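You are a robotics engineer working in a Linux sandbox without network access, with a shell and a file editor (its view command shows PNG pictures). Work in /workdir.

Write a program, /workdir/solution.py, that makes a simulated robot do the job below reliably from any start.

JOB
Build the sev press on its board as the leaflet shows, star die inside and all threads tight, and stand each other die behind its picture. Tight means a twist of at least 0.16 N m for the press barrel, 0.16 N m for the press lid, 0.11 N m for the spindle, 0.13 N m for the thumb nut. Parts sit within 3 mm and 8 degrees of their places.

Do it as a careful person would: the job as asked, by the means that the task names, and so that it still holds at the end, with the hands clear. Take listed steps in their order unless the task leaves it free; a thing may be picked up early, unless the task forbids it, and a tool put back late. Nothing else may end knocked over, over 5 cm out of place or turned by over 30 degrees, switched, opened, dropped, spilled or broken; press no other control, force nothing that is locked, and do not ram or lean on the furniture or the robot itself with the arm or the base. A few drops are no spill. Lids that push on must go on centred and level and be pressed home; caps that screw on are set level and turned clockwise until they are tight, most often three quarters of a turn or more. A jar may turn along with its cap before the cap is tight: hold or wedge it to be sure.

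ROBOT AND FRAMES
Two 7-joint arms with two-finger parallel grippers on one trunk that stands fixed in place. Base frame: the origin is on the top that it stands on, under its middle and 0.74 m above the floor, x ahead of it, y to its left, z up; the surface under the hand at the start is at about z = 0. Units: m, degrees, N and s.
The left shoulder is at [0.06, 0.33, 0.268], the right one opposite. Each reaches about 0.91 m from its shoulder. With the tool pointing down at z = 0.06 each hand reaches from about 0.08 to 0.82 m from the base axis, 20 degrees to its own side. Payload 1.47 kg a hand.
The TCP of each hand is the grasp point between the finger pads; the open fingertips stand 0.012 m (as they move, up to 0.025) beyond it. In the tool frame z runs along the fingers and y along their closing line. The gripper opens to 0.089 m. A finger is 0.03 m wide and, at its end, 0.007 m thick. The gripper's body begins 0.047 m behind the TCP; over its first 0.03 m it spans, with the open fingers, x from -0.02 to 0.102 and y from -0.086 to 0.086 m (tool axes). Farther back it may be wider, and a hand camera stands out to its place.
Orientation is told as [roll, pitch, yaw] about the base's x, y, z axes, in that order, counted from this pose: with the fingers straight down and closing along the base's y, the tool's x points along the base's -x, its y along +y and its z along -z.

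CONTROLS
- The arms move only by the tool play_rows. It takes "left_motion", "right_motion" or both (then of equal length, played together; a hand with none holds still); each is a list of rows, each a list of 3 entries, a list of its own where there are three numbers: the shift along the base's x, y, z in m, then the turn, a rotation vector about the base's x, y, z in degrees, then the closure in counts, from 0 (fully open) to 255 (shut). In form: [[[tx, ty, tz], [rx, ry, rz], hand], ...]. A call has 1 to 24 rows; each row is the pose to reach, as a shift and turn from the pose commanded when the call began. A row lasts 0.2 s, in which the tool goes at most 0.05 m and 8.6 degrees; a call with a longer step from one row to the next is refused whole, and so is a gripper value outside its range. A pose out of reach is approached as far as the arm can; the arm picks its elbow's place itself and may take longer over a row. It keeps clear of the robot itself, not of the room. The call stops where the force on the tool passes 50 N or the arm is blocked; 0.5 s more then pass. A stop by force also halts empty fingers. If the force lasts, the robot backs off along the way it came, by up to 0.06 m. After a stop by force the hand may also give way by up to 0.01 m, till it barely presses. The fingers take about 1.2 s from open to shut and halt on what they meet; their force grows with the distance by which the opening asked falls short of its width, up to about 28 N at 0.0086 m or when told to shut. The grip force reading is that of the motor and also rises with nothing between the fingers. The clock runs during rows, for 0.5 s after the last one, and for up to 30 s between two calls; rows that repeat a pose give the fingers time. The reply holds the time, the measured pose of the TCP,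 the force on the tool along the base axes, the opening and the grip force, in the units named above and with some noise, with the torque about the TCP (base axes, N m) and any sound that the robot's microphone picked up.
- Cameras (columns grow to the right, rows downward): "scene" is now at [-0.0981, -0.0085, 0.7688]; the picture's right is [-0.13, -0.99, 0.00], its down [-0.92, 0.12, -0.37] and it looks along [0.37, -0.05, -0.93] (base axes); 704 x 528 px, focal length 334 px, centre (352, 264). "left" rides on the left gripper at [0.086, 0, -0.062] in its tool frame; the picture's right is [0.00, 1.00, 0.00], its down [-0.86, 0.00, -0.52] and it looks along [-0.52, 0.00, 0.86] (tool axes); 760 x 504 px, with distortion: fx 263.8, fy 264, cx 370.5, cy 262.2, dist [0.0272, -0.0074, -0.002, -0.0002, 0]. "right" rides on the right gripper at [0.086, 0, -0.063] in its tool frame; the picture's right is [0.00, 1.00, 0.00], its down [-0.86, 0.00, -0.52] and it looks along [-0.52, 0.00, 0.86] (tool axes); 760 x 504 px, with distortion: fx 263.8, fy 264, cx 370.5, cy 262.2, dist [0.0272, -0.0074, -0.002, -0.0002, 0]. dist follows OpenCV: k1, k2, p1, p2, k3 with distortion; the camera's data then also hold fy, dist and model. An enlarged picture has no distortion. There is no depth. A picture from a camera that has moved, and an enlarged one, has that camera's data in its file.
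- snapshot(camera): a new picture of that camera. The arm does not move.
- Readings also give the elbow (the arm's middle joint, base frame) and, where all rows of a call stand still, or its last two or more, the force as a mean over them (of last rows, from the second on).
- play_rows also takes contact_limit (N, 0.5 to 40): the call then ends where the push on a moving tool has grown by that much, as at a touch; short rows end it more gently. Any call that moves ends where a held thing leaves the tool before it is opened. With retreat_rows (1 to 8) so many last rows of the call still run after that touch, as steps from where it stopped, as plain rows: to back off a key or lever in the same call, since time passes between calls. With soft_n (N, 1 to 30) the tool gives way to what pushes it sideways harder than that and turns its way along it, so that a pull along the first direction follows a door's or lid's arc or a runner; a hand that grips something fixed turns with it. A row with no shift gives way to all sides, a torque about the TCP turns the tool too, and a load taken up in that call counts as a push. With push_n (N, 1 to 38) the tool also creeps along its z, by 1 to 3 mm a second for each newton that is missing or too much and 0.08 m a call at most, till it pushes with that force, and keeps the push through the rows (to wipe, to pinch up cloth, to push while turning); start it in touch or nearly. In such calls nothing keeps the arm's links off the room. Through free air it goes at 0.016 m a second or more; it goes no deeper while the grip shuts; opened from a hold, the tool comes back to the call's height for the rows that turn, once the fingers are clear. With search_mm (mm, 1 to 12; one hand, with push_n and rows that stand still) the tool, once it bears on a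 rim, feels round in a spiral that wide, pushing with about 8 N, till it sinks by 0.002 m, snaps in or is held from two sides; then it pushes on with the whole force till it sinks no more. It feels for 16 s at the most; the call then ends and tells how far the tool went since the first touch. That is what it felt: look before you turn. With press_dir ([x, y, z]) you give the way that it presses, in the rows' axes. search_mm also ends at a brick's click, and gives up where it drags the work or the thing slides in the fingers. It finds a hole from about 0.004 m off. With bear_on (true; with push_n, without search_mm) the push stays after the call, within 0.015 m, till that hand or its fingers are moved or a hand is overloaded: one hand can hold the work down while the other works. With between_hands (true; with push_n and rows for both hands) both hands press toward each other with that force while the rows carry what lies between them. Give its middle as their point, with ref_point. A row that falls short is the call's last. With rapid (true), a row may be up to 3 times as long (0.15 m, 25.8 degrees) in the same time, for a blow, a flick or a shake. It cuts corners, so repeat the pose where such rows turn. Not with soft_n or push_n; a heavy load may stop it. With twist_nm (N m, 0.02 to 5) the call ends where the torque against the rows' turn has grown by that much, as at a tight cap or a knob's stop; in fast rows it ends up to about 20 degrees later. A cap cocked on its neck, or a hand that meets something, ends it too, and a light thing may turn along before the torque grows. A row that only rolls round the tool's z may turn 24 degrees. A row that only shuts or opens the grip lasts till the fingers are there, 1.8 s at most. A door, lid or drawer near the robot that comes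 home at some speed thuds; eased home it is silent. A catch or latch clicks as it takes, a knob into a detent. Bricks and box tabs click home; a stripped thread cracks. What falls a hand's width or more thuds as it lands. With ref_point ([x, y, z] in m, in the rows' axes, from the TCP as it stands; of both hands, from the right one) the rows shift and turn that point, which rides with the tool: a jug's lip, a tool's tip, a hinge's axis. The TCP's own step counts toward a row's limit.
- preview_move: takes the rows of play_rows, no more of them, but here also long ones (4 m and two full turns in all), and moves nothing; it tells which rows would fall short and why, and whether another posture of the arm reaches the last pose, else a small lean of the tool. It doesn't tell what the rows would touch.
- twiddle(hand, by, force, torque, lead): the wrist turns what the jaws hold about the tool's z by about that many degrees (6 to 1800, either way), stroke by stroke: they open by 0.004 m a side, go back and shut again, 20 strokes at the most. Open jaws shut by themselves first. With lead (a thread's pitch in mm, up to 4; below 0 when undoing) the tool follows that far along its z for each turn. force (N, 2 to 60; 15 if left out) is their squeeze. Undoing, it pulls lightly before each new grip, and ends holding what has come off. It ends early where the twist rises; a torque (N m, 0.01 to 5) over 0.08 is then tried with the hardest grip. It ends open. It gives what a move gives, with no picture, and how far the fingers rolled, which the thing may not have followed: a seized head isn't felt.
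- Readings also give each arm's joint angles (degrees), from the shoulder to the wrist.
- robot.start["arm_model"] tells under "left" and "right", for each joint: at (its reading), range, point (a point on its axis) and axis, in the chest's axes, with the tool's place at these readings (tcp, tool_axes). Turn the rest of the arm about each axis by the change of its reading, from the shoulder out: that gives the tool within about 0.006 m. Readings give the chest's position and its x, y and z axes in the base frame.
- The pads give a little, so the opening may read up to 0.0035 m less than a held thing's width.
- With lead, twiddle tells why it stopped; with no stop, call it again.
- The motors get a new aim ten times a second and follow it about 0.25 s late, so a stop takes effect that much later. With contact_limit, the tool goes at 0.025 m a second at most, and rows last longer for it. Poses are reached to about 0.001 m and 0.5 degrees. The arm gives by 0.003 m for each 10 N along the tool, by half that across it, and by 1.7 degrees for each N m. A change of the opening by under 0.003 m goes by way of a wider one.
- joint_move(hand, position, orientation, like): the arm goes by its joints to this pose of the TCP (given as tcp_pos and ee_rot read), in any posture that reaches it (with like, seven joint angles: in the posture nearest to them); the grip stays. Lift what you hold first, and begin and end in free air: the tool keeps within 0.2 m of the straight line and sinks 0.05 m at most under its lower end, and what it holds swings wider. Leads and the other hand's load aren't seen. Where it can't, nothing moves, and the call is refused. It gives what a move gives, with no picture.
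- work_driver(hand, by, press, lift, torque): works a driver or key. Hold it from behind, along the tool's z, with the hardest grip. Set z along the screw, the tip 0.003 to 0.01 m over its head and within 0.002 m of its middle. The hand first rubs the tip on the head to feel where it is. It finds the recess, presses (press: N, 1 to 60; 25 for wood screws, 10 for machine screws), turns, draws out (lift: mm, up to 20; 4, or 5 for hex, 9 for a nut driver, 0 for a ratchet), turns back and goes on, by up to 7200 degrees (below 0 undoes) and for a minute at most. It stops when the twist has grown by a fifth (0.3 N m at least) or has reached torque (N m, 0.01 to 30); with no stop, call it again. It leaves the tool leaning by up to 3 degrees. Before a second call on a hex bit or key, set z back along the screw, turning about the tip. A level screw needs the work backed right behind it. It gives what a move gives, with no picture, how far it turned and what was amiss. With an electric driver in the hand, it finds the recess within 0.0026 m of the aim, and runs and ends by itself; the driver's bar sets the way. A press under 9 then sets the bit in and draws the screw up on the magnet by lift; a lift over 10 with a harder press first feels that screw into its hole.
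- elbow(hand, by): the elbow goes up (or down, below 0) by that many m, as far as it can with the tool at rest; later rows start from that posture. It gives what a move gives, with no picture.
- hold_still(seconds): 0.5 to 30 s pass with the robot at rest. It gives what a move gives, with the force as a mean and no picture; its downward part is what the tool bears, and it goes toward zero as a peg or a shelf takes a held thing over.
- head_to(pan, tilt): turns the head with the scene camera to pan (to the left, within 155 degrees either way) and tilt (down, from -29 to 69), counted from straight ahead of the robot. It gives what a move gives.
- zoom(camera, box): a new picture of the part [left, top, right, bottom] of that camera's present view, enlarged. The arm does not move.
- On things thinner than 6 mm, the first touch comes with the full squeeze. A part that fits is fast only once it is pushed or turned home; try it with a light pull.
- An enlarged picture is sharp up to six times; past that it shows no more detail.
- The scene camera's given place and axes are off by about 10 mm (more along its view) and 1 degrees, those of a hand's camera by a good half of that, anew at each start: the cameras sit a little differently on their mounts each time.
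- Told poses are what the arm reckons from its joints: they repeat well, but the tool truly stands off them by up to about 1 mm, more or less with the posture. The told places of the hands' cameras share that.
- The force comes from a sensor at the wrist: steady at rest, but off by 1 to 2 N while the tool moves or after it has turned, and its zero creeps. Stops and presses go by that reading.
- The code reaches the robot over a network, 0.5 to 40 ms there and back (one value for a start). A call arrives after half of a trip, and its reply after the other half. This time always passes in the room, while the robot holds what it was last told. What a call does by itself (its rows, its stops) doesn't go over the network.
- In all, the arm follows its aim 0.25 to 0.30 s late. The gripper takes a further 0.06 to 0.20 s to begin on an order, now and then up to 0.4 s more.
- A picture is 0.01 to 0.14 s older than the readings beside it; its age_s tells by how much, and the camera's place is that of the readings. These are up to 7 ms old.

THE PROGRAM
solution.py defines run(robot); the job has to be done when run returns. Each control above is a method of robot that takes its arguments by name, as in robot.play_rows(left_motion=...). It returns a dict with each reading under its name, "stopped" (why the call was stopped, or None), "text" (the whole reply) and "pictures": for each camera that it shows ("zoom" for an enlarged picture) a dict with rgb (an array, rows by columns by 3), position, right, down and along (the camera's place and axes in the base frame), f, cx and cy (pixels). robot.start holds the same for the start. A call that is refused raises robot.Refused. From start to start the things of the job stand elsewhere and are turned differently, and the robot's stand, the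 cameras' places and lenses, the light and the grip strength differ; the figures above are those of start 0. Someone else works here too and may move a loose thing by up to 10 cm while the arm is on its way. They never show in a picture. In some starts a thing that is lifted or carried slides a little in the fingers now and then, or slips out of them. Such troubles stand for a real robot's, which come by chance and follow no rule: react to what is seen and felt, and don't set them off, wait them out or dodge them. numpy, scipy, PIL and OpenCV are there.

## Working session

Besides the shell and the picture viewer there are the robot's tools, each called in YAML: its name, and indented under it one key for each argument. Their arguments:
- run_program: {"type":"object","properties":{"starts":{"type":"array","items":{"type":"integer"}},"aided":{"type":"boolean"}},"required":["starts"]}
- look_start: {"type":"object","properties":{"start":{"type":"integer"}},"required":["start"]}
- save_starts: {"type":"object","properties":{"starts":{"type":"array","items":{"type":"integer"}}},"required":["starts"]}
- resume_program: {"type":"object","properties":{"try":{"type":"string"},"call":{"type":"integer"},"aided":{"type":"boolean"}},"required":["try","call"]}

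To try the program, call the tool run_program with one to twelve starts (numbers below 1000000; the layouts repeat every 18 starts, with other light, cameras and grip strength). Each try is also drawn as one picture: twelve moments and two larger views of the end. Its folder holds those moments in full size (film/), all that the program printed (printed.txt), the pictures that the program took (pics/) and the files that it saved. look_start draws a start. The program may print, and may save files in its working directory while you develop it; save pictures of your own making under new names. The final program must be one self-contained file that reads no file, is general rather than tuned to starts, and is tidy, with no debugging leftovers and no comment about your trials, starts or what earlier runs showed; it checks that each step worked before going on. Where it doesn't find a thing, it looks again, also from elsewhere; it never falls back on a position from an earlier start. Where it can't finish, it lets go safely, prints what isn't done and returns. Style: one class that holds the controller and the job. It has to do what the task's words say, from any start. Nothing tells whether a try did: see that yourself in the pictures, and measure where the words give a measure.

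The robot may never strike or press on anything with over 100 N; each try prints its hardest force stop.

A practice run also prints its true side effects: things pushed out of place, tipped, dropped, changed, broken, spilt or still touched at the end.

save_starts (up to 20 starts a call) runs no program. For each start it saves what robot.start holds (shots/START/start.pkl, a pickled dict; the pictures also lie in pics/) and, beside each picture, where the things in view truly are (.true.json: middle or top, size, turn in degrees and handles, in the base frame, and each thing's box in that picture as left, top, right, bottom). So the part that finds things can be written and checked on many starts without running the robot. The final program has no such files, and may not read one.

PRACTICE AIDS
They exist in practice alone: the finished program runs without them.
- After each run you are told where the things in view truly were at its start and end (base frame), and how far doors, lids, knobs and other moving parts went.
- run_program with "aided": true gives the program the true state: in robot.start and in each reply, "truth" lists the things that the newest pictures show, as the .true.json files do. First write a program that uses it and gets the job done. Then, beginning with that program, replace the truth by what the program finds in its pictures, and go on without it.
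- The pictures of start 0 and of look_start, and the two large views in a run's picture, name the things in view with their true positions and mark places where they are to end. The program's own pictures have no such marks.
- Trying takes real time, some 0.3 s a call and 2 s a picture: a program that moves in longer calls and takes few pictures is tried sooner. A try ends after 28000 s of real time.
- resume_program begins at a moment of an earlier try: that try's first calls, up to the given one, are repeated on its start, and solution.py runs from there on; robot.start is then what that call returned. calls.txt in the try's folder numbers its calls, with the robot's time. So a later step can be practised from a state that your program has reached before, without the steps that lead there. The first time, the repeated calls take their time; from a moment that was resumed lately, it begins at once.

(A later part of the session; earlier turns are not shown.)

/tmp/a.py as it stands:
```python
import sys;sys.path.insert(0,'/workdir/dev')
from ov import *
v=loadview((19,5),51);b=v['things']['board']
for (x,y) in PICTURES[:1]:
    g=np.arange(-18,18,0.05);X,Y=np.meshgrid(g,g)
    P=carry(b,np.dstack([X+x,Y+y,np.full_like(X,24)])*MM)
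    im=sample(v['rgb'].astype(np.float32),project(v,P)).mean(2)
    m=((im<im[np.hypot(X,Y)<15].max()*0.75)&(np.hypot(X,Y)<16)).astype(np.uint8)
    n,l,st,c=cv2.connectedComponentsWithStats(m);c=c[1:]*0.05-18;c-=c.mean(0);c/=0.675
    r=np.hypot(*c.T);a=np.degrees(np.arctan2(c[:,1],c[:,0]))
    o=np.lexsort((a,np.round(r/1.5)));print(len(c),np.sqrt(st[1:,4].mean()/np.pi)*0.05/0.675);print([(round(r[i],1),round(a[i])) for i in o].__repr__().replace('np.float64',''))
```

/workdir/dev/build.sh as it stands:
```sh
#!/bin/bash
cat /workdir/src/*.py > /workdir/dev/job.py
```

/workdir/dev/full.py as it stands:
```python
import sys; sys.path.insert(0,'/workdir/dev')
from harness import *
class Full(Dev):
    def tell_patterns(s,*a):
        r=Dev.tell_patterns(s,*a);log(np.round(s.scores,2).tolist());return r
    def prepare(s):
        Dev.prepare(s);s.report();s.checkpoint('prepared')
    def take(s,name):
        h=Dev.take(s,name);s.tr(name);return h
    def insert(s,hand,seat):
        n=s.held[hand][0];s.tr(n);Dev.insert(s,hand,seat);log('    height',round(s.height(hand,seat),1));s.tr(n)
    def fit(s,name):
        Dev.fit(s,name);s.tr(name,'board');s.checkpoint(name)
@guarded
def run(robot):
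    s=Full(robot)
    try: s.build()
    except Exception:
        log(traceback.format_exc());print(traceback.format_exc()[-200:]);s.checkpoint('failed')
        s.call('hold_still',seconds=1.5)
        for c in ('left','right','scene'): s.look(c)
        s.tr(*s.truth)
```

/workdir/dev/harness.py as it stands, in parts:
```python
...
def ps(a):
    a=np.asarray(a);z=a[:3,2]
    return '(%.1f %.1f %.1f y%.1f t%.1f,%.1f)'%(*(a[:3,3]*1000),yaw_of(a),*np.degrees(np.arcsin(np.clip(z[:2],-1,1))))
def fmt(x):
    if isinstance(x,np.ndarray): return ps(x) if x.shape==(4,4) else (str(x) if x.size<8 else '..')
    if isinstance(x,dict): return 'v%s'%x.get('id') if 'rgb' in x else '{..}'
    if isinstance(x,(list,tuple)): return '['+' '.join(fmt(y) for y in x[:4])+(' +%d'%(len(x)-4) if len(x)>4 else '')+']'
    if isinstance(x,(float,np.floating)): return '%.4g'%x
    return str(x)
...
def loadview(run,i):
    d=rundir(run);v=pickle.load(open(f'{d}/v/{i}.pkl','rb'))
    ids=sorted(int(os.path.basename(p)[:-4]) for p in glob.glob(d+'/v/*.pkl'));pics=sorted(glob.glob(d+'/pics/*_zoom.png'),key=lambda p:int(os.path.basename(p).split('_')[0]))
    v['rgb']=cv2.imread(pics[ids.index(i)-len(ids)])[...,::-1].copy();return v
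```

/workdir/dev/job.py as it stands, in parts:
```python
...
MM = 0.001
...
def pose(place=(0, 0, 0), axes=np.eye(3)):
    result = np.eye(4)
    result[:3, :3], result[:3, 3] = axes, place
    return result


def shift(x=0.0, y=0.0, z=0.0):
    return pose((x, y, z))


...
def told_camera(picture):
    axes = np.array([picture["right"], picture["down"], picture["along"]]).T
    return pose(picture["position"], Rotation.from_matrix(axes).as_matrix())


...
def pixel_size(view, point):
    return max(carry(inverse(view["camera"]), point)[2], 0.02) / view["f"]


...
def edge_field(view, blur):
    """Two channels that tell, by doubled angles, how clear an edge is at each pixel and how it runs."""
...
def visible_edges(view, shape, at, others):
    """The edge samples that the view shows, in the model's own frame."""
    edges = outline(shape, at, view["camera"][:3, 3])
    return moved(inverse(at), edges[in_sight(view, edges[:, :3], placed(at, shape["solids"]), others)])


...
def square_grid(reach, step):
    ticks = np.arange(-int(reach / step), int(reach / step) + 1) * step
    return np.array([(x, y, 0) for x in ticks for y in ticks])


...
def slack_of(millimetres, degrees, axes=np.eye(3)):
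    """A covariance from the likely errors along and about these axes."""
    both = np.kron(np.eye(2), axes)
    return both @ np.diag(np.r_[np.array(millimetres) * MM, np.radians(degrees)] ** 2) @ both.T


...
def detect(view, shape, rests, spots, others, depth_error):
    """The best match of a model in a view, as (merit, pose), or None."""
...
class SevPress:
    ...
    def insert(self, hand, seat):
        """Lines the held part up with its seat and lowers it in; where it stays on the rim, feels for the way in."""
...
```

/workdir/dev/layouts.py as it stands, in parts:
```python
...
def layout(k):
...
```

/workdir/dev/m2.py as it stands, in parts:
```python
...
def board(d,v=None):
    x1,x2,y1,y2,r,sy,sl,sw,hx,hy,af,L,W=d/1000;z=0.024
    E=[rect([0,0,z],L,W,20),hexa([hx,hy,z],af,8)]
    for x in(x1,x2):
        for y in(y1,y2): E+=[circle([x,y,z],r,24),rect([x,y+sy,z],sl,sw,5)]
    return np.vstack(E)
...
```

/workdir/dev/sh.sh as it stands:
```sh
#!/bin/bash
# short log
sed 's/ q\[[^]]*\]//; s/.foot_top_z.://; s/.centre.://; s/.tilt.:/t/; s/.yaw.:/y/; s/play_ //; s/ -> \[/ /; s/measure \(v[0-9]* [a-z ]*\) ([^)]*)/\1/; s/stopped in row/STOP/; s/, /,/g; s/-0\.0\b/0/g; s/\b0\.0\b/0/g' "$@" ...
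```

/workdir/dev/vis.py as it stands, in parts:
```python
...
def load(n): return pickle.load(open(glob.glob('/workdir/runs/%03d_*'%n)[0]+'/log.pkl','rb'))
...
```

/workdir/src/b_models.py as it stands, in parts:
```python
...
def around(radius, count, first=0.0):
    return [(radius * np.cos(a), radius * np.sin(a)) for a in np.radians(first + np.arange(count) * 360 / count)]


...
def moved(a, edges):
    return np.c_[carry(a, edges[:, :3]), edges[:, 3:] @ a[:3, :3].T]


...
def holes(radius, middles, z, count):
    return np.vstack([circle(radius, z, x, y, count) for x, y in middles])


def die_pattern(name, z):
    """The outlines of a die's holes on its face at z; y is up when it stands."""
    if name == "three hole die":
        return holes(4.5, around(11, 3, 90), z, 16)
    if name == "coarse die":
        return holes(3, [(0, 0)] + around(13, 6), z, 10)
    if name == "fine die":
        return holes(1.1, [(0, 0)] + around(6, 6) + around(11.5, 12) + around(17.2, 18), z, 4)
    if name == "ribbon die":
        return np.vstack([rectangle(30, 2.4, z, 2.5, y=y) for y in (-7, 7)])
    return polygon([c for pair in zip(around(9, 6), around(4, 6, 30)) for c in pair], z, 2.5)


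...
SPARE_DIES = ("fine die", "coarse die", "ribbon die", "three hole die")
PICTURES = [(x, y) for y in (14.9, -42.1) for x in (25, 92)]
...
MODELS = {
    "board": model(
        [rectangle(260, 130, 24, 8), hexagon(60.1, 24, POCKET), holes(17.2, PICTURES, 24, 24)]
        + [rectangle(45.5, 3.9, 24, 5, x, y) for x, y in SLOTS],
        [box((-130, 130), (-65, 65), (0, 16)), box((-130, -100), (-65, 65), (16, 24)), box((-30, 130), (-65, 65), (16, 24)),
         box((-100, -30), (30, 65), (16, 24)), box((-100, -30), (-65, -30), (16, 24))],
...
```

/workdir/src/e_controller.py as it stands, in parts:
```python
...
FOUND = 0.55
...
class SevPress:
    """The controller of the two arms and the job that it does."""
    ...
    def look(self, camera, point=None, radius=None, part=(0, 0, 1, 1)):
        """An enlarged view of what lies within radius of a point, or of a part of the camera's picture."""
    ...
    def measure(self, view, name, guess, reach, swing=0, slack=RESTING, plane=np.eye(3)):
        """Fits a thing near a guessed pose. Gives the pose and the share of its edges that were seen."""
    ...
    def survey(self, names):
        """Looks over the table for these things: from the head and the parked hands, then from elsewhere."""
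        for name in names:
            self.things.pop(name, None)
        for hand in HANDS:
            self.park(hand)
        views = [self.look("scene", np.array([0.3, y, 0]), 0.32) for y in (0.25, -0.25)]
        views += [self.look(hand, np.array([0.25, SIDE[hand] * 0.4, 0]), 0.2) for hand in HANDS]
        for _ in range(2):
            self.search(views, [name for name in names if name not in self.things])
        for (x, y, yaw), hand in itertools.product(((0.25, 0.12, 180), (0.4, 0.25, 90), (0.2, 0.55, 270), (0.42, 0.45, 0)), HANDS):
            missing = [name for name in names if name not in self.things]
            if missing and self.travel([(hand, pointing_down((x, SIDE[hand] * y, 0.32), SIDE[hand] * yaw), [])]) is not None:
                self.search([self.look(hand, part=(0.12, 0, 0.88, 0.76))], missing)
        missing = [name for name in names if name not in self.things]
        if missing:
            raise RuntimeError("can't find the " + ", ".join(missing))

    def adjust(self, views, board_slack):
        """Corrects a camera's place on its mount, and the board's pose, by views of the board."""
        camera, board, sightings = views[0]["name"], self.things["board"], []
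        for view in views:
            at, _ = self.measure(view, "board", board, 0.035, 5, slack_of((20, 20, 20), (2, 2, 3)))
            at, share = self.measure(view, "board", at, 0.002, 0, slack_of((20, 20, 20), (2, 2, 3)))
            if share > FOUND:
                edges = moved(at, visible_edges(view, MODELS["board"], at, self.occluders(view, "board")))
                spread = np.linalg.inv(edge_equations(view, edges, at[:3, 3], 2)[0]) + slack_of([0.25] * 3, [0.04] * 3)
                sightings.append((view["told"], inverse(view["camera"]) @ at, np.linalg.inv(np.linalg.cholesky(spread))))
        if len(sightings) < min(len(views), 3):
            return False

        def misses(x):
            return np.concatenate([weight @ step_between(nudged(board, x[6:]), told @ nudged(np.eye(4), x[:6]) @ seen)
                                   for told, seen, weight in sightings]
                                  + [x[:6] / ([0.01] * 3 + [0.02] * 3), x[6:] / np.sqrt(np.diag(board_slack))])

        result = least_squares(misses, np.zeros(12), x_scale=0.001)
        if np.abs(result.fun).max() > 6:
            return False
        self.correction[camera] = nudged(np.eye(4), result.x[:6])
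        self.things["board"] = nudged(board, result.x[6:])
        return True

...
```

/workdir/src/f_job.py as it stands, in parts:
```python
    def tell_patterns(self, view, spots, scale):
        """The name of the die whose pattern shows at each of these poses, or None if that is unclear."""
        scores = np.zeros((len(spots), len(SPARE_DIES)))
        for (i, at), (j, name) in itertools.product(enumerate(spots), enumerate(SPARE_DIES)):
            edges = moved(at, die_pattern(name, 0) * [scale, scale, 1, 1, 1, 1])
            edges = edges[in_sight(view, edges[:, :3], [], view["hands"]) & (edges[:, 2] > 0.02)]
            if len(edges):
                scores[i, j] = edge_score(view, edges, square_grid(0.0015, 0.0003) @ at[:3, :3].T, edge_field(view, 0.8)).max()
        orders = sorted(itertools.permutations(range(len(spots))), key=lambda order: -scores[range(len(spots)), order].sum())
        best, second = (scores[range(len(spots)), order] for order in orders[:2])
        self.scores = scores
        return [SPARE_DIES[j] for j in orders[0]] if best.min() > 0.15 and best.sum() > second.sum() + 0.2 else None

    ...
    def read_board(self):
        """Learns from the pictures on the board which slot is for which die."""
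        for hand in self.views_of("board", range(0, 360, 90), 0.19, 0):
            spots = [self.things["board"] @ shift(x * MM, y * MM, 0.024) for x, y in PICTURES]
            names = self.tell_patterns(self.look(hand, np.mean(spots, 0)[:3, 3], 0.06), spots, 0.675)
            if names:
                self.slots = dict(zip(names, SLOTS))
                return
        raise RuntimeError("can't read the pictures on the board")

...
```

```bash
cd /workdir; sed -i 's/PICTURES\[:1\]/PICTURES[1:]/; s/np.sqrt(st\[1:,4\].mean()\/np.pi)\*0.05\/0.675/st[1,2:4]*0.05\/0.675/' /tmp/a.py; python3 /tmp/a.py
python3 - <<'EOF'
p='src/b_models.py';s=open(p).read()
s=s.replace("holes(1.1, [(0, 0)] + around(6, 6) + around(11.5, 12) + around(17.2, 18), z, 4)","holes(1.3, [(0, 0)] + around(6.6, 6) + around(12.6, 12) + around(18.6, 18), z, 4)")
open(p,'w').write(s)
p='src/e_controller.py';s=open(p).read()
s=s.replace('''            at, _ = self.measure(view, "board", board, 0.035, 5, slack_of((20, 20, 20), (2, 2, 3)))
            at, share = self.measure(view, "board", at, 0.002, 0, slack_of((20, 20, 20), (2, 2, 3)))
''','''            loose, toward = slack_of((20, 20, 20), (2, 2, 3)), view["camera"][:3, 3] - board[:3, 3]
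            for nearer in (0, 0.035, -0.035, 0.07, -0.07):
                at, _ = self.measure(view, "board", pose(toward * nearer) @ board, 0.035, 5, loose)
                at, share = self.measure(view, "board", at, 0.002, 0, loose)
                if share > 0.8:
                    break
''')
s=s.replace('''            if share > FOUND:
                edges = moved(at, visible_edges(view, MODELS["board"]''','''            if share > 0.7:
                edges = moved(at, visible_edges(view, MODELS["board"]''')
s=s.replace('''        views = [self.look("scene", np.array([0.3, y, 0]), 0.32) for y in (0.25, -0.25)]
''','''        views = [self.look("scene", np.array([0.3, y, 0]), 0.32) for y in (0.25, -0.25)]
        views += [self.look("scene")] if "leaflet" in names else []
''')
open(p,'w').write(s)
EOF
dev/build.sh
cat > dev/t5.py <<'EOF'
import sys;sys.path.insert(0,'/workdir/dev')
from layouts import *
class R:
    def __init__(s,k): s.start=pickle.load(open(f'/workdir/shots/{k}/start.pkl','rb'))
for k,ids in ((0,(15,22,25)),(6,(28,31,34))):
    s=SevPress(R(k));vs=[loadview((19,k),i) for i in ids];s.things=dict(vs[0]['things'])
    m=s.measure
    def mm(*a): r=m(*a);print('   ',a[0]['id'],fmt(r));return r
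    s.measure=mm
    print(k,s.adjust(vs,slack_of((30,30,.01),(.01,.01,5))),ps(s.things['board']),ps(s.correction[vs[0]['name']]))
for k in range(18):
    s=SevPress(R(k));p=s.robot.start['pictures']['scene'];t=told_camera(p)
    v=dict(name='scene',rgb=p['rgb'],f=p['f'],centre=np.array([p['cx'],p['cy']])-.5,told=t,camera=t,hands=[])
    sh=MODELS['leaflet'];spots=square_grid(.7,.01)+[.3,0,0];spots=spots[(spots[:,0]>-.15)&(spots[:,0]<.78)]
    print(k,fmt(detect(v,sh,[(np.eye(4),360)],spots,s.body,8)),ps(layout(k)['leaflet']))
EOF
python3 dev/t5.py
```

```text
7 [7.037  6.5926]
[((0.0), -175), ((14.2), -120), ((14.2), -60), ((14.2), 60), ((14.2), 120), ((14.3), -180), ((14.3), 0)]
2 [33.2593  3.5556]
[((7.7), -89), ((7.7), 91)]
3 [11.1852 10.8148]
[((12.0), -150), ((12.1), -30), ((12.1), 90)]
    15 [(194.9 -92.0 2.4 y-88.2 t0.2,-1.7) 0.4673]
    15 [(195.5 -93.6 1.8 y-88.1 t-0.6,-2.6) 0.4869]
    15 [(195.0 -93.4 2.2 y-88.6 t0.1,0.3) 0.3791]
    15 [(195.5 -92.6 1.9 y-88.4 t-0.6,-0.8) 0.402]
    15 [(199.5 -101.3 -12.2 y-88.5 t-0.1,0.5) 0.974]
    15 [(199.5 -101.3 -12.2 y-88.5 t-0.1,0.5) 0.9742]
    22 [(194.0 -91.0 1.4 y-88.3 t-0.9,0.5) 0.3758]
    22 [(195.0 -90.7 2.9 y-88.4 t-1.7,0.2) 0.3885]
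    22 [(198.8 -93.5 9.3 y-88.7 t-2.1,0.5) 0.2484]
    22 [(199.3 -93.1 9.3 y-89.3 t-4.1,-1.2) 0.3631]
    22 [(184.4 -92.5 -12.5 y-88.6 t0.6,-0.3) 1]
    22 [(184.4 -92.5 -12.5 y-88.6 t0.6,-0.3) 1]
    25 [(194.5 -93.1 1.1 y-89.1 t-1.8,-0.5) 0.4164]
    25 [(191.7 -96.4 -3.5 y-89.1 t-1.9,-0.6) 0.5279]
    25 [(195.5 -91.3 6.3 y-89.4 t0.0,-0.5) 0.2697]
    25 [(195.7 -90.5 5.4 y-89.7 t-0.8,-1.7) 0.3224]
    25 [(186.8 -101.2 -12.4 y-88.6 t0.4,0.2) 1]
    25 [(186.8 -101.2 -12.4 y-88.6 t0.5,0.2) 1]
0 True (193.2 -94.9 -0.0 y-88.6 t0.0,0.0) (-0.4 1.6 -15.0 y0.1 t0.1,-0.6)
    28 [(224.3 -25.5 2.5 y-94.0 t-1.4,0.2) 0.2994]
    28 [(225.8 -25.8 4.8 y-94.0 t-3.1,-0.1) 0.3439]
    28 [(225.8 -27.3 14.5 y-93.8 t0.4,-0.8) 1]
    28 [(225.8 -27.3 14.5 y-93.8 t0.4,-0.8) 1]
    31 [(215.2 -37.0 1.2 y-94.3 t0.5,-0.3) 0.3717]
    31 [(215.0 -36.7 1.2 y-94.3 t1.1,-0.1) 0.3696]
    31 [(216.1 -21.8 14.6 y-93.8 t0.8,0.3) 0.9967]
    31 [(216.1 -21.8 14.6 y-93.8 t0.8,0.3) 1]
    34 [(220.0 -41.2 -0.3 y-93.2 t-0.7,-0.8) 0.3694]
    34 [(220.5 -41.8 -1.2 y-93.1 t-1.1,-0.8) 0.379]
    34 [(211.3 -33.0 12.2 y-93.7 t-1.1,0.7) 0.8312]
    34 [(210.1 -31.4 14.3 y-93.8 t-0.2,0.7) 0.9936]
6 True (218.1 -29.4 0.0 y-93.6 t0.0,-0.0) (2.8 0.6 15.7 y0.1 t0.5,-0.6)
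0 [0.6913 (530.0 -150.4 -0.0 y-93.1 t0.0,-0.2)] (524.0 -153.0 0.0 y-93.0 t0.0,0.0)
1 [0.7071 (635.8 94.3 0.0 y-93.0 t0.0,-0.0)] (641.0 106.0 0.0 y-93.0 t0.0,0.0)
2 [0.7054 (645.1 -10.7 0.0 y-95.5 t0.2,0.1)] (658.0 3.0 0.0 y-94.0 t0.0,0.0)
3 [0.7417 (564.2 -146.0 0.0 y-94.1 t0.1,0.0)] (551.0 -120.0 0.0 y-94.0 t0.0,0.0)
4 [0.5893 (649.7 182.0 0.0 y-95.0 t0.0,-0.1)] (639.0 177.0 0.0 y-94.0 t0.0,0.0)
5 [0.7417 (644.2 -260.6 -0.0 y-93.1 t0.2,0.1)] (646.0 -267.0 0.0 y-96.0 t0.0,0.0)
6 [0.7671 (549.3 -122.3 -0.0 y-96.8 t0.3,-0.1)] (541.0 -137.0 0.0 y-97.0 t0.0,0.0)
7 [0.6848 (611.3 -83.4 0.0 y-85.8 t0.2,-0.1)] (618.0 -95.0 0.0 y-86.0 t0.0,0.0)
8 [0.5095 (657.3 45.0 0.0 y-92.0 t0.0,-0.0)] (648.0 42.0 0.0 y-96.0 t0.0,0.0)
9 [0.6236 (600.6 163.1 0.0 y-86.0 t0.0,0.2)] (628.0 157.0 0.0 y-87.0 t0.0,0.0)
10 [0.6961 (616.9 -16.9 0.0 y-92.4 t0.1,-0.1)] (602.0 -19.0 0.0 y-94.0 t0.0,0.0)
11 [0.675 (673.1 107.1 0.0 y-88.0 t0.1,-0.1)] (660.0 105.0 0.0 y-88.0 t0.0,0.0)
12 [0.5164 (677.7 -1.2 0.0 y-92.6 t0.1,-0.2)] (658.0 -26.0 0.0 y-93.0 t0.0,0.0)
13 [0.6859 (627.6 -117.0 0.0 y-92.9 t0.1,-0.0)] (617.0 -112.0 0.0 y-95.0 t0.0,0.0)
14 [0.6332 (629.4 -102.1 0.0 y-88.9 t0.1,0.0)] (652.0 -98.0 0.0 y-91.0 t0.0,0.0)
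15 [0.65 (641.9 109.1 0.0 y-84.7 t0.0,0.1)] (653.0 112.0 0.0 y-85.0 t0.0,0.0)
16 [0.5047 (616.4 -230.9 0.0 y-87.4 t-0.1,-0.0)] (617.0 -226.0 0.0 y-83.0 t0.0,0.0)
17 [0.77 (577.9 -1.7 0.0 y-91.5 t0.3,-0.1)] (571.0 -10.0 0.0 y-90.0 t0.0,0.0)
```

```bash
cd /workdir; python3 - <<'EOF'
p='src/b_models.py';s=open(p).read()
s=s.replace("holes(1.3, [(0, 0)] + around(6.6, 6) + around(12.6, 12) + around(18.6, 18), z, 4)","holes(1.1, [(0, 0)] + around(6, 6) + around(11.5, 12) + around(17, 18), z, 4)")
open(p,'w').write(s)
p='src/e_controller.py';s=open(p).read()
s=s.replace('''        camera, board, sightings = views[0]["name"], self.things["board"], []
''','''        camera, board, sightings, nearer = views[0]["name"], self.things["board"], [], 0
''')
s=s.replace('''            for nearer in (0, 0.035, -0.035, 0.07, -0.07):''','''            for nearer in sorted(np.linspace(-0.09, 0.09, 7), key=lambda step, last=nearer: abs(step - last)):''')
open(p,'w').write(s)
p='src/f_job.py';s=open(p).read()
s=s.replace("spots, 0.675)","spots, 0.74)")
s=s.replace("edge_field(view, 0.8)).max()","field).max()")
s=s.replace('''        scores = np.zeros((len(spots), len(SPARE_DIES)))
''','''        scores = np.zeros((len(spots), len(SPARE_DIES)))
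        field = edge_field(view, max(0.6, 0.15 * MM / pixel_size(view, np.mean(spots, 0)[:3, 3])))
''')
open(p,'w').write(s)
EOF
dev/build.sh; cat > /tmp/a.py <<'EOF'
import sys;sys.path.insert(0,'/workdir/dev')
from layouts import *
class R:
    def __init__(s,k): s.start=pickle.load(open(f'/workdir/shots/{k}/start.pkl','rb'))
s=SevPress(R(5))
for i in (51,55,70):
    v=loadview((19,5),i);spots=[v['things']['board']@shift(x*MM,y*MM,.024) for x,y in PICTURES]
    print(s.tell_patterns(v,spots,.74),np.round(s.scores,2).tolist())
EOF
python3 /tmp/a.py
cat > dev/st.sh <<'EOF'
#!/bin/bash
for d in /workdir/runs/$(printf %03d $1)_*; do echo "== $(basename $d) $(grep 'CHECKPOINT\|^[A-Za-z]*Error\|^real' $d/out.txt | sed 's/CHECKPOINT//; s/ real [0-9]*$//; s/press //; s/ die//' | tr '\n' ';')"; done
EOF
chmod +x dev/st.sh
```

```text
['fine die', 'coarse die', 'ribbon die', 'three hole die'] [[0.89, 0.12, 0.18, 0.11], [0.04, 0.98, 0.09, -0.0], [0.04, 0.11, 0.98, 0.12], [0.03, 0.0, 0.12, 0.94]]
['fine die', 'coarse die', 'ribbon die', 'three hole die'] [[0.89, 0.12, 0.15, 0.11], [0.05, 0.98, 0.08, -0.01], [0.0, 0.09, 0.97, 0.1], [0.04, 0.0, 0.06, 0.94]]
['fine die', 'coarse die', 'ribbon die', 'three hole die'] [[0.85, 0.11, 0.18, 0.14], [0.05, 0.98, 0.1, -0.02], [0.0, 0.09, 0.98, 0.11], [0.04, 0.0, 0.08, 0.94]]
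```

run_program:
  starts: [0,5,6,8]
  aided: true

```text
start 0: the program ran to its end; ended at 120 s after 74 calls; force stops 0; side effects: none; picture: runs/020_start0/film.png
truly, at the start (base frame, m): press board middle [0.193, -0.095, 0.012], turned -89.0 degrees; die ring middle [0.334, 0.004, 0.01], turned -114.0 degrees; fine die middle [0.301, -0.31, 0.029], turned -90.0 degrees; coarse die middle [0.181, -0.31, 0.029], turned -90.0 degrees; ribbon die middle [0.361, -0.311, 0.029], turned -90.0 degrees; three hole die middle [0.241, -0.31, 0.029], turned -90.0 degrees; star die middle [0.261, -0.462, 0.026], turned -81.0 degrees; piston middle [0.417, 0.103, 0.037], turned 88.0 degrees; cross handle middle [0.134, 0.084, 0.008], turned 19.0 degrees; press barrel middle [0.285, 0.353, 0.048], turned 51.0 degrees; press lid middle [0.037, 0.183, 0.014], turned 149.0 degrees; spindle middle [0.34, -0.449, 0.062], turned -81.0 degrees; thumb nut middle [0.258, 0.127, 0.01], turned -106.0 degrees; sev press leaflet middle [0.524, -0.153, 0.133], turned -93.0 degrees; die holder middle [0.271, -0.31, 0.009], turned -90.0 degrees; parts holder middle [0.301, -0.455, 0.02], turned -81.0 degrees
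truly, at the end (base frame, m): press board middle [0.193, -0.095, 0.012], turned -89.0 degrees; die ring middle [0.334, 0.004, 0.01], turned -114.0 degrees; fine die middle [0.301, -0.31, 0.029], turned -90.0 degrees; coarse die middle [0.181, -0.31, 0.029], turned -90.0 degrees; ribbon die middle [0.361, -0.311, 0.029], turned -90.0 degrees; three hole die middle [0.241, -0.31, 0.029], turned -90.0 degrees; star die middle [0.261, -0.462, 0.026], turned -81.0 degrees; piston middle [0.417, 0.103, 0.037], turned 88.0 degrees; cross handle middle [0.134, 0.084, 0.008], turned 19.0 degrees; press barrel middle [0.285, 0.353, 0.048], turned 51.0 degrees; press lid middle [0.037, 0.183, 0.014], turned 149.0 degrees; spindle middle [0.34, -0.449, 0.062], turned -81.0 degrees; thumb nut middle [0.258, 0.127, 0.01], turned -106.0 degrees; parts holder middle [0.301, -0.455, 0.02], turned -81.0 degrees; die holder middle [0.271, -0.31, 0.009], turned -90.0 degrees; sev press leaflet middle [0.524, -0.153, 0.133], turned -93.0 degrees
ine 70, in g
    try: r=f(s,*a,**k)
           ~^^^^^^^^^^
  File "/workdir/dev/job.py", line 1130, in hover
    raise RuntimeError(f"can't reach the {name}")
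RuntimeError: can't reach the coarse die

start 5: the program ran to its end; ended at 660 s after 362 calls; force stops 0; side effects: sev spindle is still touched; picture: runs/020_start5/film.png
truly, at the start (base frame, m): press board middle [0.365, -0.197, 0.012], turned -96.0 degrees; die ring middle [0.137, 0.146, 0.01], turned -53.0 degrees; fine die middle [0.383, -0.43, 0.029], turned -77.0 degrees; coarse die middle [0.266, -0.456, 0.029], turned -77.0 degrees; ribbon die middle [0.442, -0.416, 0.029], turned -77.0 degrees; three hole die middle [0.325, -0.443, 0.029], turned -77.0 degrees; star die middle [0.435, -0.569, 0.026], turned -91.0 degrees; piston middle [0.233, -0.121, 0.037], turned -57.0 degrees; cross handle middle [0.464, 0.046, 0.008], turned 161.0 degrees; press barrel middle [0.097, 0.016, 0.048], turned -48.0 degrees; press lid middle [0.323, 0.153, 0.014], turned 74.0 degrees; spindle middle [0.515, -0.57, 0.062], turned -91.0 degrees; thumb nut middle [0.22, -0.014, 0.01], turned 161.0 degrees; sev press leaflet middle [0.646, -0.267, 0.133], turned -96.0 degrees; die holder middle [0.354, -0.436, 0.009], turned -77.0 degrees; parts holder middle [0.475, -0.57, 0.02], turned -91.0 degrees
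truly, at the end (base frame, m): press board middle [0.366, -0.198, 0.012], turned -96.0 degrees; die ring middle [0.372, -0.133, 0.026], turned -98.0 degrees; fine die middle [0.403, -0.226, 0.036], turned -96.0 degrees; coarse die middle [0.396, -0.294, 0.036], turned -96.0 degrees; ribbon die middle [0.346, -0.221, 0.035], turned -95.0 degrees; three hole die middle [0.339, -0.287, 0.035], turned -96.0 degrees; star die middle [0.372, -0.134, 0.021], turned 85.0 degrees; piston middle [0.373, -0.133, 0.059], turned -60.0 degrees; cross handle middle [0.464, 0.046, 0.008], turned 161.0 degrees; press barrel middle [0.372, -0.133, 0.07], turned -10.0 degrees; press lid middle [0.372, -0.133, 0.12], turned 105.0 degrees; spindle middle [0.372, -0.133, 0.149], turned -70.0 degrees; thumb nut middle [0.22, -0.014, 0.01], turned 161.0 degrees; sev press leaflet middle [0.646, -0.267, 0.133], turned -96.0 degrees; header post middle [0.363, 0.69, 0.099], turned -90.0 degrees; header post middle [0.413, 0.69, 0.099], turned -90.0 degrees
n g
    try: r=f(s,*a,**k)
           ~^^^^^^^^^^
  File "/workdir/dev/job.py", line 1275, in screw
    raise RuntimeError(f"the {name} doesn't get tight")
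RuntimeError: the spindle doesn't get tight

start 6: the program ran to its end; ended at 340 s after 298 calls; force stops 0; side effects: sev barrel is still touched; picture: runs/020_start6/film.png
truly, at the start (base frame, m): press board middle [0.218, -0.03, 0.012], turned -93.0 degrees; die ring middle [0.378, 0.315, 0.01], turned 5.0 degrees; fine die middle [0.318, -0.218, 0.029], turned -88.0 degrees; coarse die middle [0.198, -0.222, 0.029], turned -88.0 degrees; ribbon die middle [0.378, -0.216, 0.029], turned -88.0 degrees; three hole die middle [0.258, -0.22, 0.029], turned -88.0 degrees; star die middle [0.199, -0.329, 0.026], turned -97.0 degrees; piston middle [0.354, -0.042, 0.037], turned 77.0 degrees; cross handle middle [0.366, 0.192, 0.008], turned -134.0 degrees; press barrel middle [0.167, 0.222, 0.048], turned 13.0 degrees; press lid middle [0.189, 0.448, 0.014], turned -103.0 degrees; spindle middle [0.278, -0.338, 0.062], turned -97.0 degrees; thumb nut middle [0.189, 0.289, 0.01], turned -9.0 degrees; sev press leaflet middle [0.541, -0.137, 0.133], turned -97.0 degrees; die holder middle [0.288, -0.219, 0.009], turned -88.0 degrees; parts holder middle [0.238, -0.333, 0.02], turned -97.0 degrees
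truly, at the end (base frame, m): press board middle [0.218, -0.03, 0.012], turned -93.0 degrees; die ring middle [0.222, 0.034, 0.026], turned -34.0 degrees; fine die middle [0.257, -0.058, 0.035], turned -93.0 degrees; coarse die middle [0.252, -0.125, 0.035], turned -93.0 degrees; ribbon die middle [0.2, -0.054, 0.035], turned -93.0 degrees; three hole die middle [0.195, -0.121, 0.035], turned -94.0 degrees; star die middle [0.222, 0.034, 0.021], turned -36.0 degrees; piston middle [0.354, -0.042, 0.037], turned 77.0 degrees; cross handle middle [0.366, 0.192, 0.008], turned -134.0 degrees; press barrel middle [0.167, 0.222, 0.313], turned 13.0 degrees; press lid middle [0.189, 0.448, 0.014], turned -103.0 degrees; spindle middle [0.278, -0.338, 0.062], turned -97.0 degrees; thumb nut middle [0.189, 0.289, 0.01], turned -9.0 degrees; parts holder middle [0.238, -0.333, 0.02], turned -97.0 degrees; die holder middle [0.288, -0.219, 0.009], turned -88.0 degrees
*a,**k)
           ~^^^^^^^^^^
  File "/workdir/dev/job.py", line 1207, in bring
    raise RuntimeError(f"can't reach the place of the {name}")
RuntimeError: can't reach the place of the press barrel

start 8: the program ran to its end; ended at 241 s after 177 calls; force stops 0; side effects: none; picture: runs/020_start8/film.png
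truly, at the start (base frame, m): press board middle [0.344, -0.026, 0.012], turned 98.0 degrees; die ring middle [0.12, 0.198, 0.01], turned 42.0 degrees; fine die middle [0.395, -0.236, 0.029], turned -76.0 degrees; coarse die middle [0.279, -0.265, 0.029], turned -76.0 degrees; ribbon die middle [0.453, -0.222, 0.029], turned -76.0 degrees; three hole die middle [0.337, -0.25, 0.029], turned -76.0 degrees; star die middle [0.294, -0.379, 0.026], turned -104.0 degrees; piston middle [0.191, -0.111, 0.037], turned 64.0 degrees; cross handle middle [0.205, 0.117, 0.008], turned 95.0 degrees; press barrel middle [0.481, -0.052, 0.048], turned -67.0 degrees; press lid middle [0.361, 0.187, 0.014], turned -92.0 degrees; spindle middle [0.372, -0.399, 0.062], turned -104.0 degrees; thumb nut middle [0.479, 0.34, 0.01], turned -167.0 degrees; die holder middle [0.366, -0.243, 0.009], turned -76.0 degrees; parts holder middle [0.333, -0.389, 0.02], turned -104.0 degrees; sev press leaflet middle [0.648, 0.042, 0.133], turned -96.0 degrees
truly, at the end (base frame, m): press board middle [0.344, -0.026, 0.012], turned 98.0 degrees; die ring middle [0.12, 0.198, 0.01], turned 42.0 degrees; fine die middle [0.3, -0.007, 0.035], turned -82.0 degrees; coarse die middle [0.291, 0.06, 0.035], turned -82.0 degrees; ribbon die middle [0.357, 0.001, 0.035], turned -81.0 degrees; three hole die middle [0.347, 0.068, 0.035], turned -82.0 degrees; star die middle [0.294, -0.379, 0.026], turned -104.0 degrees; piston middle [0.191, -0.111, 0.037], turned 64.0 degrees; cross handle middle [0.205, 0.117, 0.008], turned 95.0 degrees; press barrel middle [0.481, -0.052, 0.048], turned -67.0 degrees; press lid middle [0.361, 0.187, 0.014], turned -92.0 degrees; spindle middle [0.372, -0.399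, 0.062], turned -104.0 degrees; thumb nut middle [0.479, 0.34, 0.01], turned -167.0 degrees; parts holder middle [0.333, -0.389, 0.02], turned -104.0 degrees; die holder middle [0.366, -0.243, 0.009], turned -76.0 degrees
 line 70, in g
    try: r=f(s,*a,**k)
           ~^^^^^^^^^^
  File "/workdir/dev/job.py", line 1130, in hover
    raise RuntimeError(f"can't reach the {name}")
RuntimeError: can't reach the die ring
```

```bash
cd /workdir; dev/st.sh 20
```

```text
== 020_start0  57 prepared;RuntimeError: can't reach the coarse; 70 failed;real 162;
== 020_start5  56 prepared; 81 coarse; 105 three hole; 129 fine; 155 ribbon; 180 ring; 208 star; 242 barrel; 274 piston; 307 lid;RuntimeError: the spindle doesn't get tight; 358 failed;real 658;
== 020_start6  55 prepared; 87 coarse; 118 three hole; 146 fine; 170 ribbon; 198 ring; 225 star;RuntimeError: can't reach the place of the barrel; 294 failed;real 361;
== 020_start8  50 prepared; 79 coarse; 108 three hole; 132 fine; 156 ribbon;RuntimeError: can't reach the ring; 173 failed;real 250;
```

```bash
cd /workdir; sed -i 's/print(traceback.format_exc()\[-200:\]);//' dev/full.py; cat > dev/pv.sh <<'EOF'
#!/bin/bash
sed 's/preview //; s/ hand would fall short://; s/(1 is at the shoulder)//; s/the arm would meet //; s/another posture of the arm reaches the last pose/OTHER/; s/no clear posture reaches the last pose from here/NONE/; s/; it does with the tool turned by/ lean/; s/ degrees about the base axes//; s/ degrees/d/'
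EOF
chmod +x dev/pv.sh; for k in 0 8; do echo == $k; W=400 dev/sh.sh runs/020_start$k/out.txt | tac | sed '/> hover/q' | tac | sed '/^Trace/,$d' | dev/pv.sh | cut -c1-170 | head -40; done;  W=400 dev/sh.sh runs/020_start6/out.txt | tac | sed '/> hover/q' | tac | sed '/^Trace/,$d' | dev/pv.sh | cut -c1-150 | head -50
```

```text
== 0
   > hover coarse die
  #58 t105.8 l2  p[339.9,460.5,350.1] r[0,0,-155.0] F[-0.46,0.38,0.46] Tz-0.03 w19.9/0.1
  #60 t109.0 r5  p[372.4,-311.0,350.1] r[0.2,0.1,179.8] F[-0.1,-1.0,-0.9] Tz0.0 w88.8/0
  #61 t110.8 joint r  p[339.9,-459.1,349.6] r[0.1,0.1,155.0] F[-0.3,-1.0,-0.6] Tz0.0 w88.8/0.1
  #62 left row 5,6,7 (row 5: the other arm; short by 0.113 m and 0d; OTHER)
  #63 right row 8 (row 8: the robot's body; short by 0.064 m and 0d; NONE lean [-21.0,11.0,-18.0])
  #64 right row 8 (row 8: the robot's body; short by 0.065 m and 0d; NONE lean [-21.0,9.0,-19.0])
  #65 left row 6,7,8 (row 6: the other arm; short by 0.113 m and 0d; OTHER)
  #66 right row 9 (row 9: the robot's body; short by 0.064 m and 0d; NONE lean [-21.0,11.0,-18.0])
  #67 right row 9 (row 9: the robot's body; short by 0.065 m and 0d; NONE lean [-21.0,9.0,-19.0])
  #69 t117.6 joint l  p[296.8,247.1,349.7] r[0,0,8.7] F[0,0,0.1] Tz0.0 w19.9/0
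  #70 left row 6,7,8 (row 6: the other arm; short by 0.113 m and 0d; OTHER)
== 8
   > hover die ring
  #157 right row 4,5,6 (row 4: the other arm; short by 0.01 m and 2.0d; NONE lean [5.0,14.0,0])
  #158 right row 5,6 (row 5: the other arm; short by 0.048 m and 9.0d; NONE lean [11.0,10.0,0])
  #159 right row 5,6 (row 5: the other arm; short by 0.042 m and 16.0d; NONE lean [14.0,-5.0,0])
  #160 right row 5,6 (row 5: the other arm; short by 0.047 m and 18.0d; NONE lean [1.0,15.0,0])
  #162 t228.3 r7  p[356.1,1.6,349.6] r[0.2,0,-81.6] F[-0.1,-0.1,0] Tz-0.01 w14.1/0
  #163 t230.9 joint r  p[340.7,-459.6,350.2] r[-0.1,0.1,155.2] F[-0.1,0.1,-0.1] Tz0.0 w14.1/0.2
  #164 right row 5,6,7,8 (row 5: the robot's body; short by 0.038 m and 69.0d; NONE lean [5.0,14.0,0])
  #165 right row 5,6,7,8 (row 5: the other arm; short by 0.026 m and 2.0d; NONE lean [11.0,10.0,0])
  #166 right row 5,6,7,8 (row 5: the other arm; short by 0.012 m and 0d; NONE lean [14.0,-5.0,0])
  #167 right row 5,6,7,8 (row 5: the robot's body; short by 0.015 m and 1.0d; NONE lean [-3.0,15.0,0])
  #168 right row 4,5,6,7,8 (row 4: the robot's body; short by 0.024 m and 42.0d; NONE lean [11.0,10.0,0])
  #170 t237.6 joint l  p[296.6,413.2,350.3] r[0,-0.1,-8.6] F[-0.6,1.1,0.2] Tz-0.01 w14.1/0.1
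  #171 left row 4,5 (row 4: joint 5,7 at its end ; short by 0.011 m and 40.0d; OTHER)
  #173 joint_move REFUSED it found no way there; nothing moved
   > hover press barrel
  #227 t300.8 l7  p[222.2,34.3,349.5] r[-0.5,0.2,115.8] F[-0.4,-0.1,0] Tz-0.01 w59.5/0.1
  #228 t303.1 joint l  p[341.0,459.1,349.7] r[-0.2,0,-155.0] F[-0.3,0.1,0.6] Tz-0.01 w59.5/0
  #229 right row 5,6,7 (row 5: the other arm; short by 0.129 m and 0d; NONE lean [6.0,14.0,0])
  #230 right row 5,6,7 (row 5: the other arm; short by 0.112 m and 0d; NONE lean [-2.0,15.0,0])
  #231 right row 5,6,7 (row 5: the other arm; short by 0.097 m and 0d; NONE lean [12.0,9.0,0])
  #232 right row 5,6,7 (row 5: the other arm; short by 0.097 m and 0d; NONE lean [15.0,2.0,0])
  #233 right row 5,6,7 (row 5: the other arm; short by 0.072 m and 0d; NONE lean [-6.0,14.0,0])
  #234 right row 4,5,6,7 (row 4: the robot's body; short by 0.027 m and 47.0d; NONE lean [-12.0,9.0,0])
  #235 right row 5,6,7 (row 5: the other arm; short by 0.098 m and 0d; NONE lean [-9.0,12.0,0])
  #236 right row 3,4,5,6,7 (row 3: the robot's body; short by 0.028 m and 47.0d; NONE lean [-9.0,12.0,0])
  #237 right row 5,6,7 (row 5: the other arm; short by 0.112 m and 0d; NONE lean [-12.0,9.0,0])
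  #238 right row 5,6,7 (row 5: the other arm; short by 0.131 m and 0d; NONE lean [-6.0,14.0,0])
  #239 right row 6,7,8 (row 6: the other arm; short by 0.129 m and 0d; NONE lean [6.0,14.0,0])
  #240 right row 6,7,8 (row 6: the other arm; short by 0.112 m and 0d; NONE lean [-2.0,15.0,0])
  #241 right row 6,7,8 (row 6: the other arm; short by 0.097 m and 0d; NONE lean [12.0,9.0,0])
  #242 right row 6,7,8 (row 6: the other arm; short by 0.097 m and 0d; NONE lean [15.0,2.0,0])
  #243 right row 6,7,8 (row 6: the other arm; short by 0.072 m and 0d; NONE lean [-6.0,14.0,0])
  #244 right row 5,6,7,8 (row 5: the robot's body; short by 0.027 m and 47.0d; NONE lean [-12.0,9.0,0])
  #245 right row 6,7,8 (row 6: the other arm; short by 0.1 m and 0d; NONE lean [-9.0,12.0,0])
  #246 right row 4,5,6,7,8 (row 4: the robot's body; short by 0.028 m and 47.0d; NONE lean [-9.0,12.0,0])
  #247 right row 6,7,8 (row 6: the other arm; short by 0.113 m and 0d; NONE lean [-12.0,9.0,0])
  #248 right row 6,7,8 (row 6: the other arm; short by 0.128 m and 0d; NONE lean [-6.0,14.0,0])
  #250 t313.7 joint l  p[297.1,413.1,349.9] r[-0.2,-0.1,-8.7] F[-0.5,0.9,-2.4] Tz0.01 w59.5/0
  #251 left row 5,6,7,8,9 (row 5: joint 5,7 at its end ; short by 0.002 m and 5.0d; OTHER)
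  #252 left row 5,6,7,8,9 (row 5: joint 5,7 at its end ; short by 0.007 m and 33.0d; OTHER)
  #254 t319.5 l24  p[206.4,179.4,237.0] r[-0.1,0.2,-173.3] F[-0.2,0.1,0.6] Tz0.0 w59.5/0
  #255 t321.7 l8  p[162.2,224.6,140.6] r[0.1,0.2,-173.4] F[-0.1,-0.12,0.25] Tz0.0 w59.5/0.1
   < hover [left (0 0 84.3 y0.0 t-0.4,0.3)]
  #256 t323.0 l2  p[162.2,224.6,140.6] r[0.1,0.2,-173.4] F[-0.15,0.1,0.82] Tz0.01 w75.6/0.2
   = v257 press barrel (167.2 222.4 0 y5.4 t-0.4,-0.4) 0.838]
  #258 t324.7 l5  p[166.8,222.6,119.0] r[0.1,0.2,-174.6] F[0.34,-0.38,0.57] Tz0.0 w75.6/0
   = v259 press barrel (167.2 222.5 0.2 y5.1 t-0.3,-0.3) 0.9296]
  #260 t326.4 l5  p[167.1,221.3,113.3] r[0.1,-0.3,-175.1] F[-0.11,-0.06,0.92] Tz0.0 w75.6/0
  #261 t328.8 l9 {'contact_limit': 6} p[167.7,221.7,84.5] r[0.1,0.2,-175.1] F[0.26,-0.14,-0.2] Tz0.0 w75.6/0.1
  #262 t330.5 l2  p[167.7,221.8,84.6] r[0.1,0.2,-175.1] F[-0.01,0.12,-0.21] Tz-0.01 w51.1/27.8
   = v263 press barrel (167.0 221.8 0.1 y4.9 t-0.4,-0.1) 0.8676]
  #264 t332.2 l5  p[167.4,221.9,114.3] r[0.1,0.2,-175.1] F[0.13,0.18,-2.02] Tz-0.01 w51.1/27.9
    = v265 press barrel (166.5 221.9 29.9 y4.9 t-0.3,-0.1) 0.8676]
   < check_hold [0.8676 0.8676 [-0.   0.1  0.  -0.  -0.   0. ]]
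  < take left
    TRUTH press barrel (166.7 221.8 29.9 y5.0 t-0.4,-0.1) { [0.167,0.222,0.077],y 13.0,t 0, [0.03,0.125]}
  > bring left
  #267 t334.8 l6  p[167.6,221.9,349.9] r[0.1,0.2,-175.2] F[-0.2,0.1,-3.0] Tz-0.01 w51.1/27.6
  #268 joint_move REFUSED it found no way there; nothing moved
  #270 joint_move REFUSED it found no way there; nothing moved
  #272 joint_move REFUSED it found no way there; nothing moved
  #274 joint_move REFUSED it found no way there; nothing moved
  #276 joint_move REFUSED it found no way there; nothing moved
  #278 joint_move REFUSED it found no way there; nothing moved
```

```bash
cd /workdir; grep -h '^\[\[' runs/020_start*/out.txt | tail -n +1 | awk 'NR%2==0' | cut -c1-130; grep -h '#25[45]\|#261' runs/020_start6/out.txt | grep -o 'q\[.*\]'; W=200 dev/sh.sh runs/020_start5/out.txt | grep 'height\|< verify\|< screw\|twidd\|search_mm\|> fit' | cut -c1-190 | paste -s -d' ' | sed 's/> fit/\n/g; s/  */ /g'; W=200 dev/sh.sh runs/020_start5/out.txt | tac | sed '/> screw/q' | tac | sed '/^Trace/,$d' | cut -c1-120 | head -14
```

```text
[[0.25, 0.25, 0.84, 0.24], [0.32, 0.14, 0.12, 0.06], [0.05, 0.02, 0.13, 0.85], [0.11, 0.88, 0.22, -0.05]]
[[0.21, 0.2, 0.63, 0.21], [0.44, 0.14, 0.18, 0.11], [0.07, 0.05, 0.21, 0.72], [0.07, 0.81, 0.16, 0.04]]
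[[0.17, 0.19, 0.56, 0.19], [0.4, 0.1, 0.14, 0.09], [0.05, 0.06, 0.15, 0.69], [0.11, 0.84, 0.21, 0.02]]
[[0.17, 0.15, 0.47, 0.16], [0.2, 0.14, 0.12, 0.11], [0.07, 0.01, 0.15, 0.85], [0.06, 0.81, 0.21, 0.04]]
q[90, -27, -31, 137, 165, -67, -105]
q[86, -33, -26, 159, 162, -52, -98]
q[89, -22, -33, 162, 160, -38, -101]
 
 coarse die height 0.2 < verify [0.9265 [ 0.4 -0.5 -0.6 0. 0.1 -0.4]] 
 three hole die height 0.8 < verify [0.8767 [ 0.6 -0.3 3.8 -0.1 -0.5 0.1]] 
 fine die height 0.4 < verify [0.9538 [ 0.3 -0.8 0.5 -0. -0. -0.2]] 
 ribbon die #151 t209.1 r3 {'push_n': 6,'search_mm': 2.5,'press_dir': [0,0,-1]} p[346.3,-220.8,60.0] r[0.3,-0.6,84.3] F[-1.51,-0.76,4.49] Tz-0.01 w3.2/25.6 the right tool went since the first touch: [ height 0.8 < verify [0.9118 [ 0.1 -0.5 1.2 0. 0.1 0.5]] 
 die ring height -0.4 < verify [0.9291 [ 0.2 -0.2 -0.2 -0.1 0. 0. ]] 
 star die height 19.1 < verify [0.9683 [-0.1 -0.5 0.4 0.1 0.1 3.3]] 
 press barrel height 6.4 #231 t371.2 twidd r {'by': 1416.0,'force': 20,'torque': 0.08,'lead': 2} p[372.7,-133.3,107.6] r[0.5,0.1,154.0] F[-0.04,-0.25,-0.22] Tz0.01 w65.6/0 fingers rolled: 1050.0 strokes: 8 stopped < verify [0.9062 [-0. -0.1 0.4 -0.2 -0.3 -0. ]] < screw [0.1,0.29] < verify [0.9297 [-0.3 0.5 0.3 -0. 0.1 -0. ]] 
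 piston height 18.5 < verify [0.8947 [0.9 0.5 0.2 0.3 0.2 0. ]] 
 press lid height 5.8 #297 t524.0 twidd l {'by': 1380.0,'force': 20,'torque': 0.08,'lead': 2} p[372.0,-133.6,128.6] r[0.2,-0.1,65.2] F[0.82,1.22,-1.18] Tz0.03 w74.0/0.1 fingers rolled: 1051.0 strokes: 8 stopped < verify [0.8872 [-0.6 1.1 -0.3 0. -0.1 -0.1]] < screw [0.28] < verify [0.8849 [ 1.1 0.2 -0.1 -0.2 -0. -0. ]] 
 spindle height 18.1 #334 t630.7 twidd r {'by': 1767.0,'force': 20,'torque': 0.08,'lead': 4} p[371.8,-133.1,193.9] r[-0.4,0.2,18.7] F[0.21,0.13,-0.04] Tz-0.05 w32.8/0 fingers rolled: 1150.0 strokes: 7 < verify [0.8796 [-0.5 0.2 4.6 0.3 -0.5 0. ]]
  > screw right (0 0 -8.0 y5.6 t0,0)
  #334 t630.7 twidd r {'by': 1767.0,'force': 20,'torque': 0.08,'lead': 4} p[371.8,-133.1,193.9] r[-0.4,0.2,18.7] F[0.21,
  #335 t631.6 r2  p[371.8,-133.1,194.0] r[-0.4,0.2,18.7] F[0,0.16,0.01] Tz-0.05 w32.8/0.1
   > verify right spindle
    = v336 spindle (372.1 -132.3 100.9 y29.4 t-0.5,-0.4) 0.8796]
   < verify [0.8796 [-0.5  0.2  4.6  0.3 -0.5  0. ]]
  #337 t633.3 r5 {'contact_limit': 6} p[372.6,-133.9,188.4] r[-0.5,0.2,18.7] F[0.05,-0.11,0.06] Tz0.0 w32.8/0.2
  #338 t634.8 r2  p[372.6,-133.7,188.4] r[-0.4,0.2,18.7] F[-0.19,0.61,0.14] Tz0.0 w21.6/27.9
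  #339 t636.0 r3  p[372.5,-133.5,188.4] r[-0.5,0.2,16.6] F[-0.4,0.71,0.18] Tz0.01 w21.6/28.0
  #340 t637.1 r3  p[372.3,-133.4,188.5] r[-0.4,0.2,14.1] F[-0.15,0.45,0.15] Tz0.0 w21.6/27.1
  #341 t638.2 r3  p[372.3,-133.4,188.5] r[-0.3,0.2,11.5] F[-0.01,0.58,0.12] Tz0.01 w21.6/27.8
  #342 t639.4 r3  p[372.3,-133.4,188.5] r[-0.3,0.2,8.9] F[0.14,0.4,0.14] Tz0.01 w21.6/28.0
  #343 t640.5 r3  p[372.3,-133.4,188.5] r[-0.2,0.2,6.3] F[0.05,0.54,0.17] Tz0.0 w21.6/28.0
  #344 t641.6 r3  p[372.2,-133.3,188.5] r[-0.2,0,4.0] F[-0.39,0.76,0.25] Tz0.01 w21.6/27.9
```

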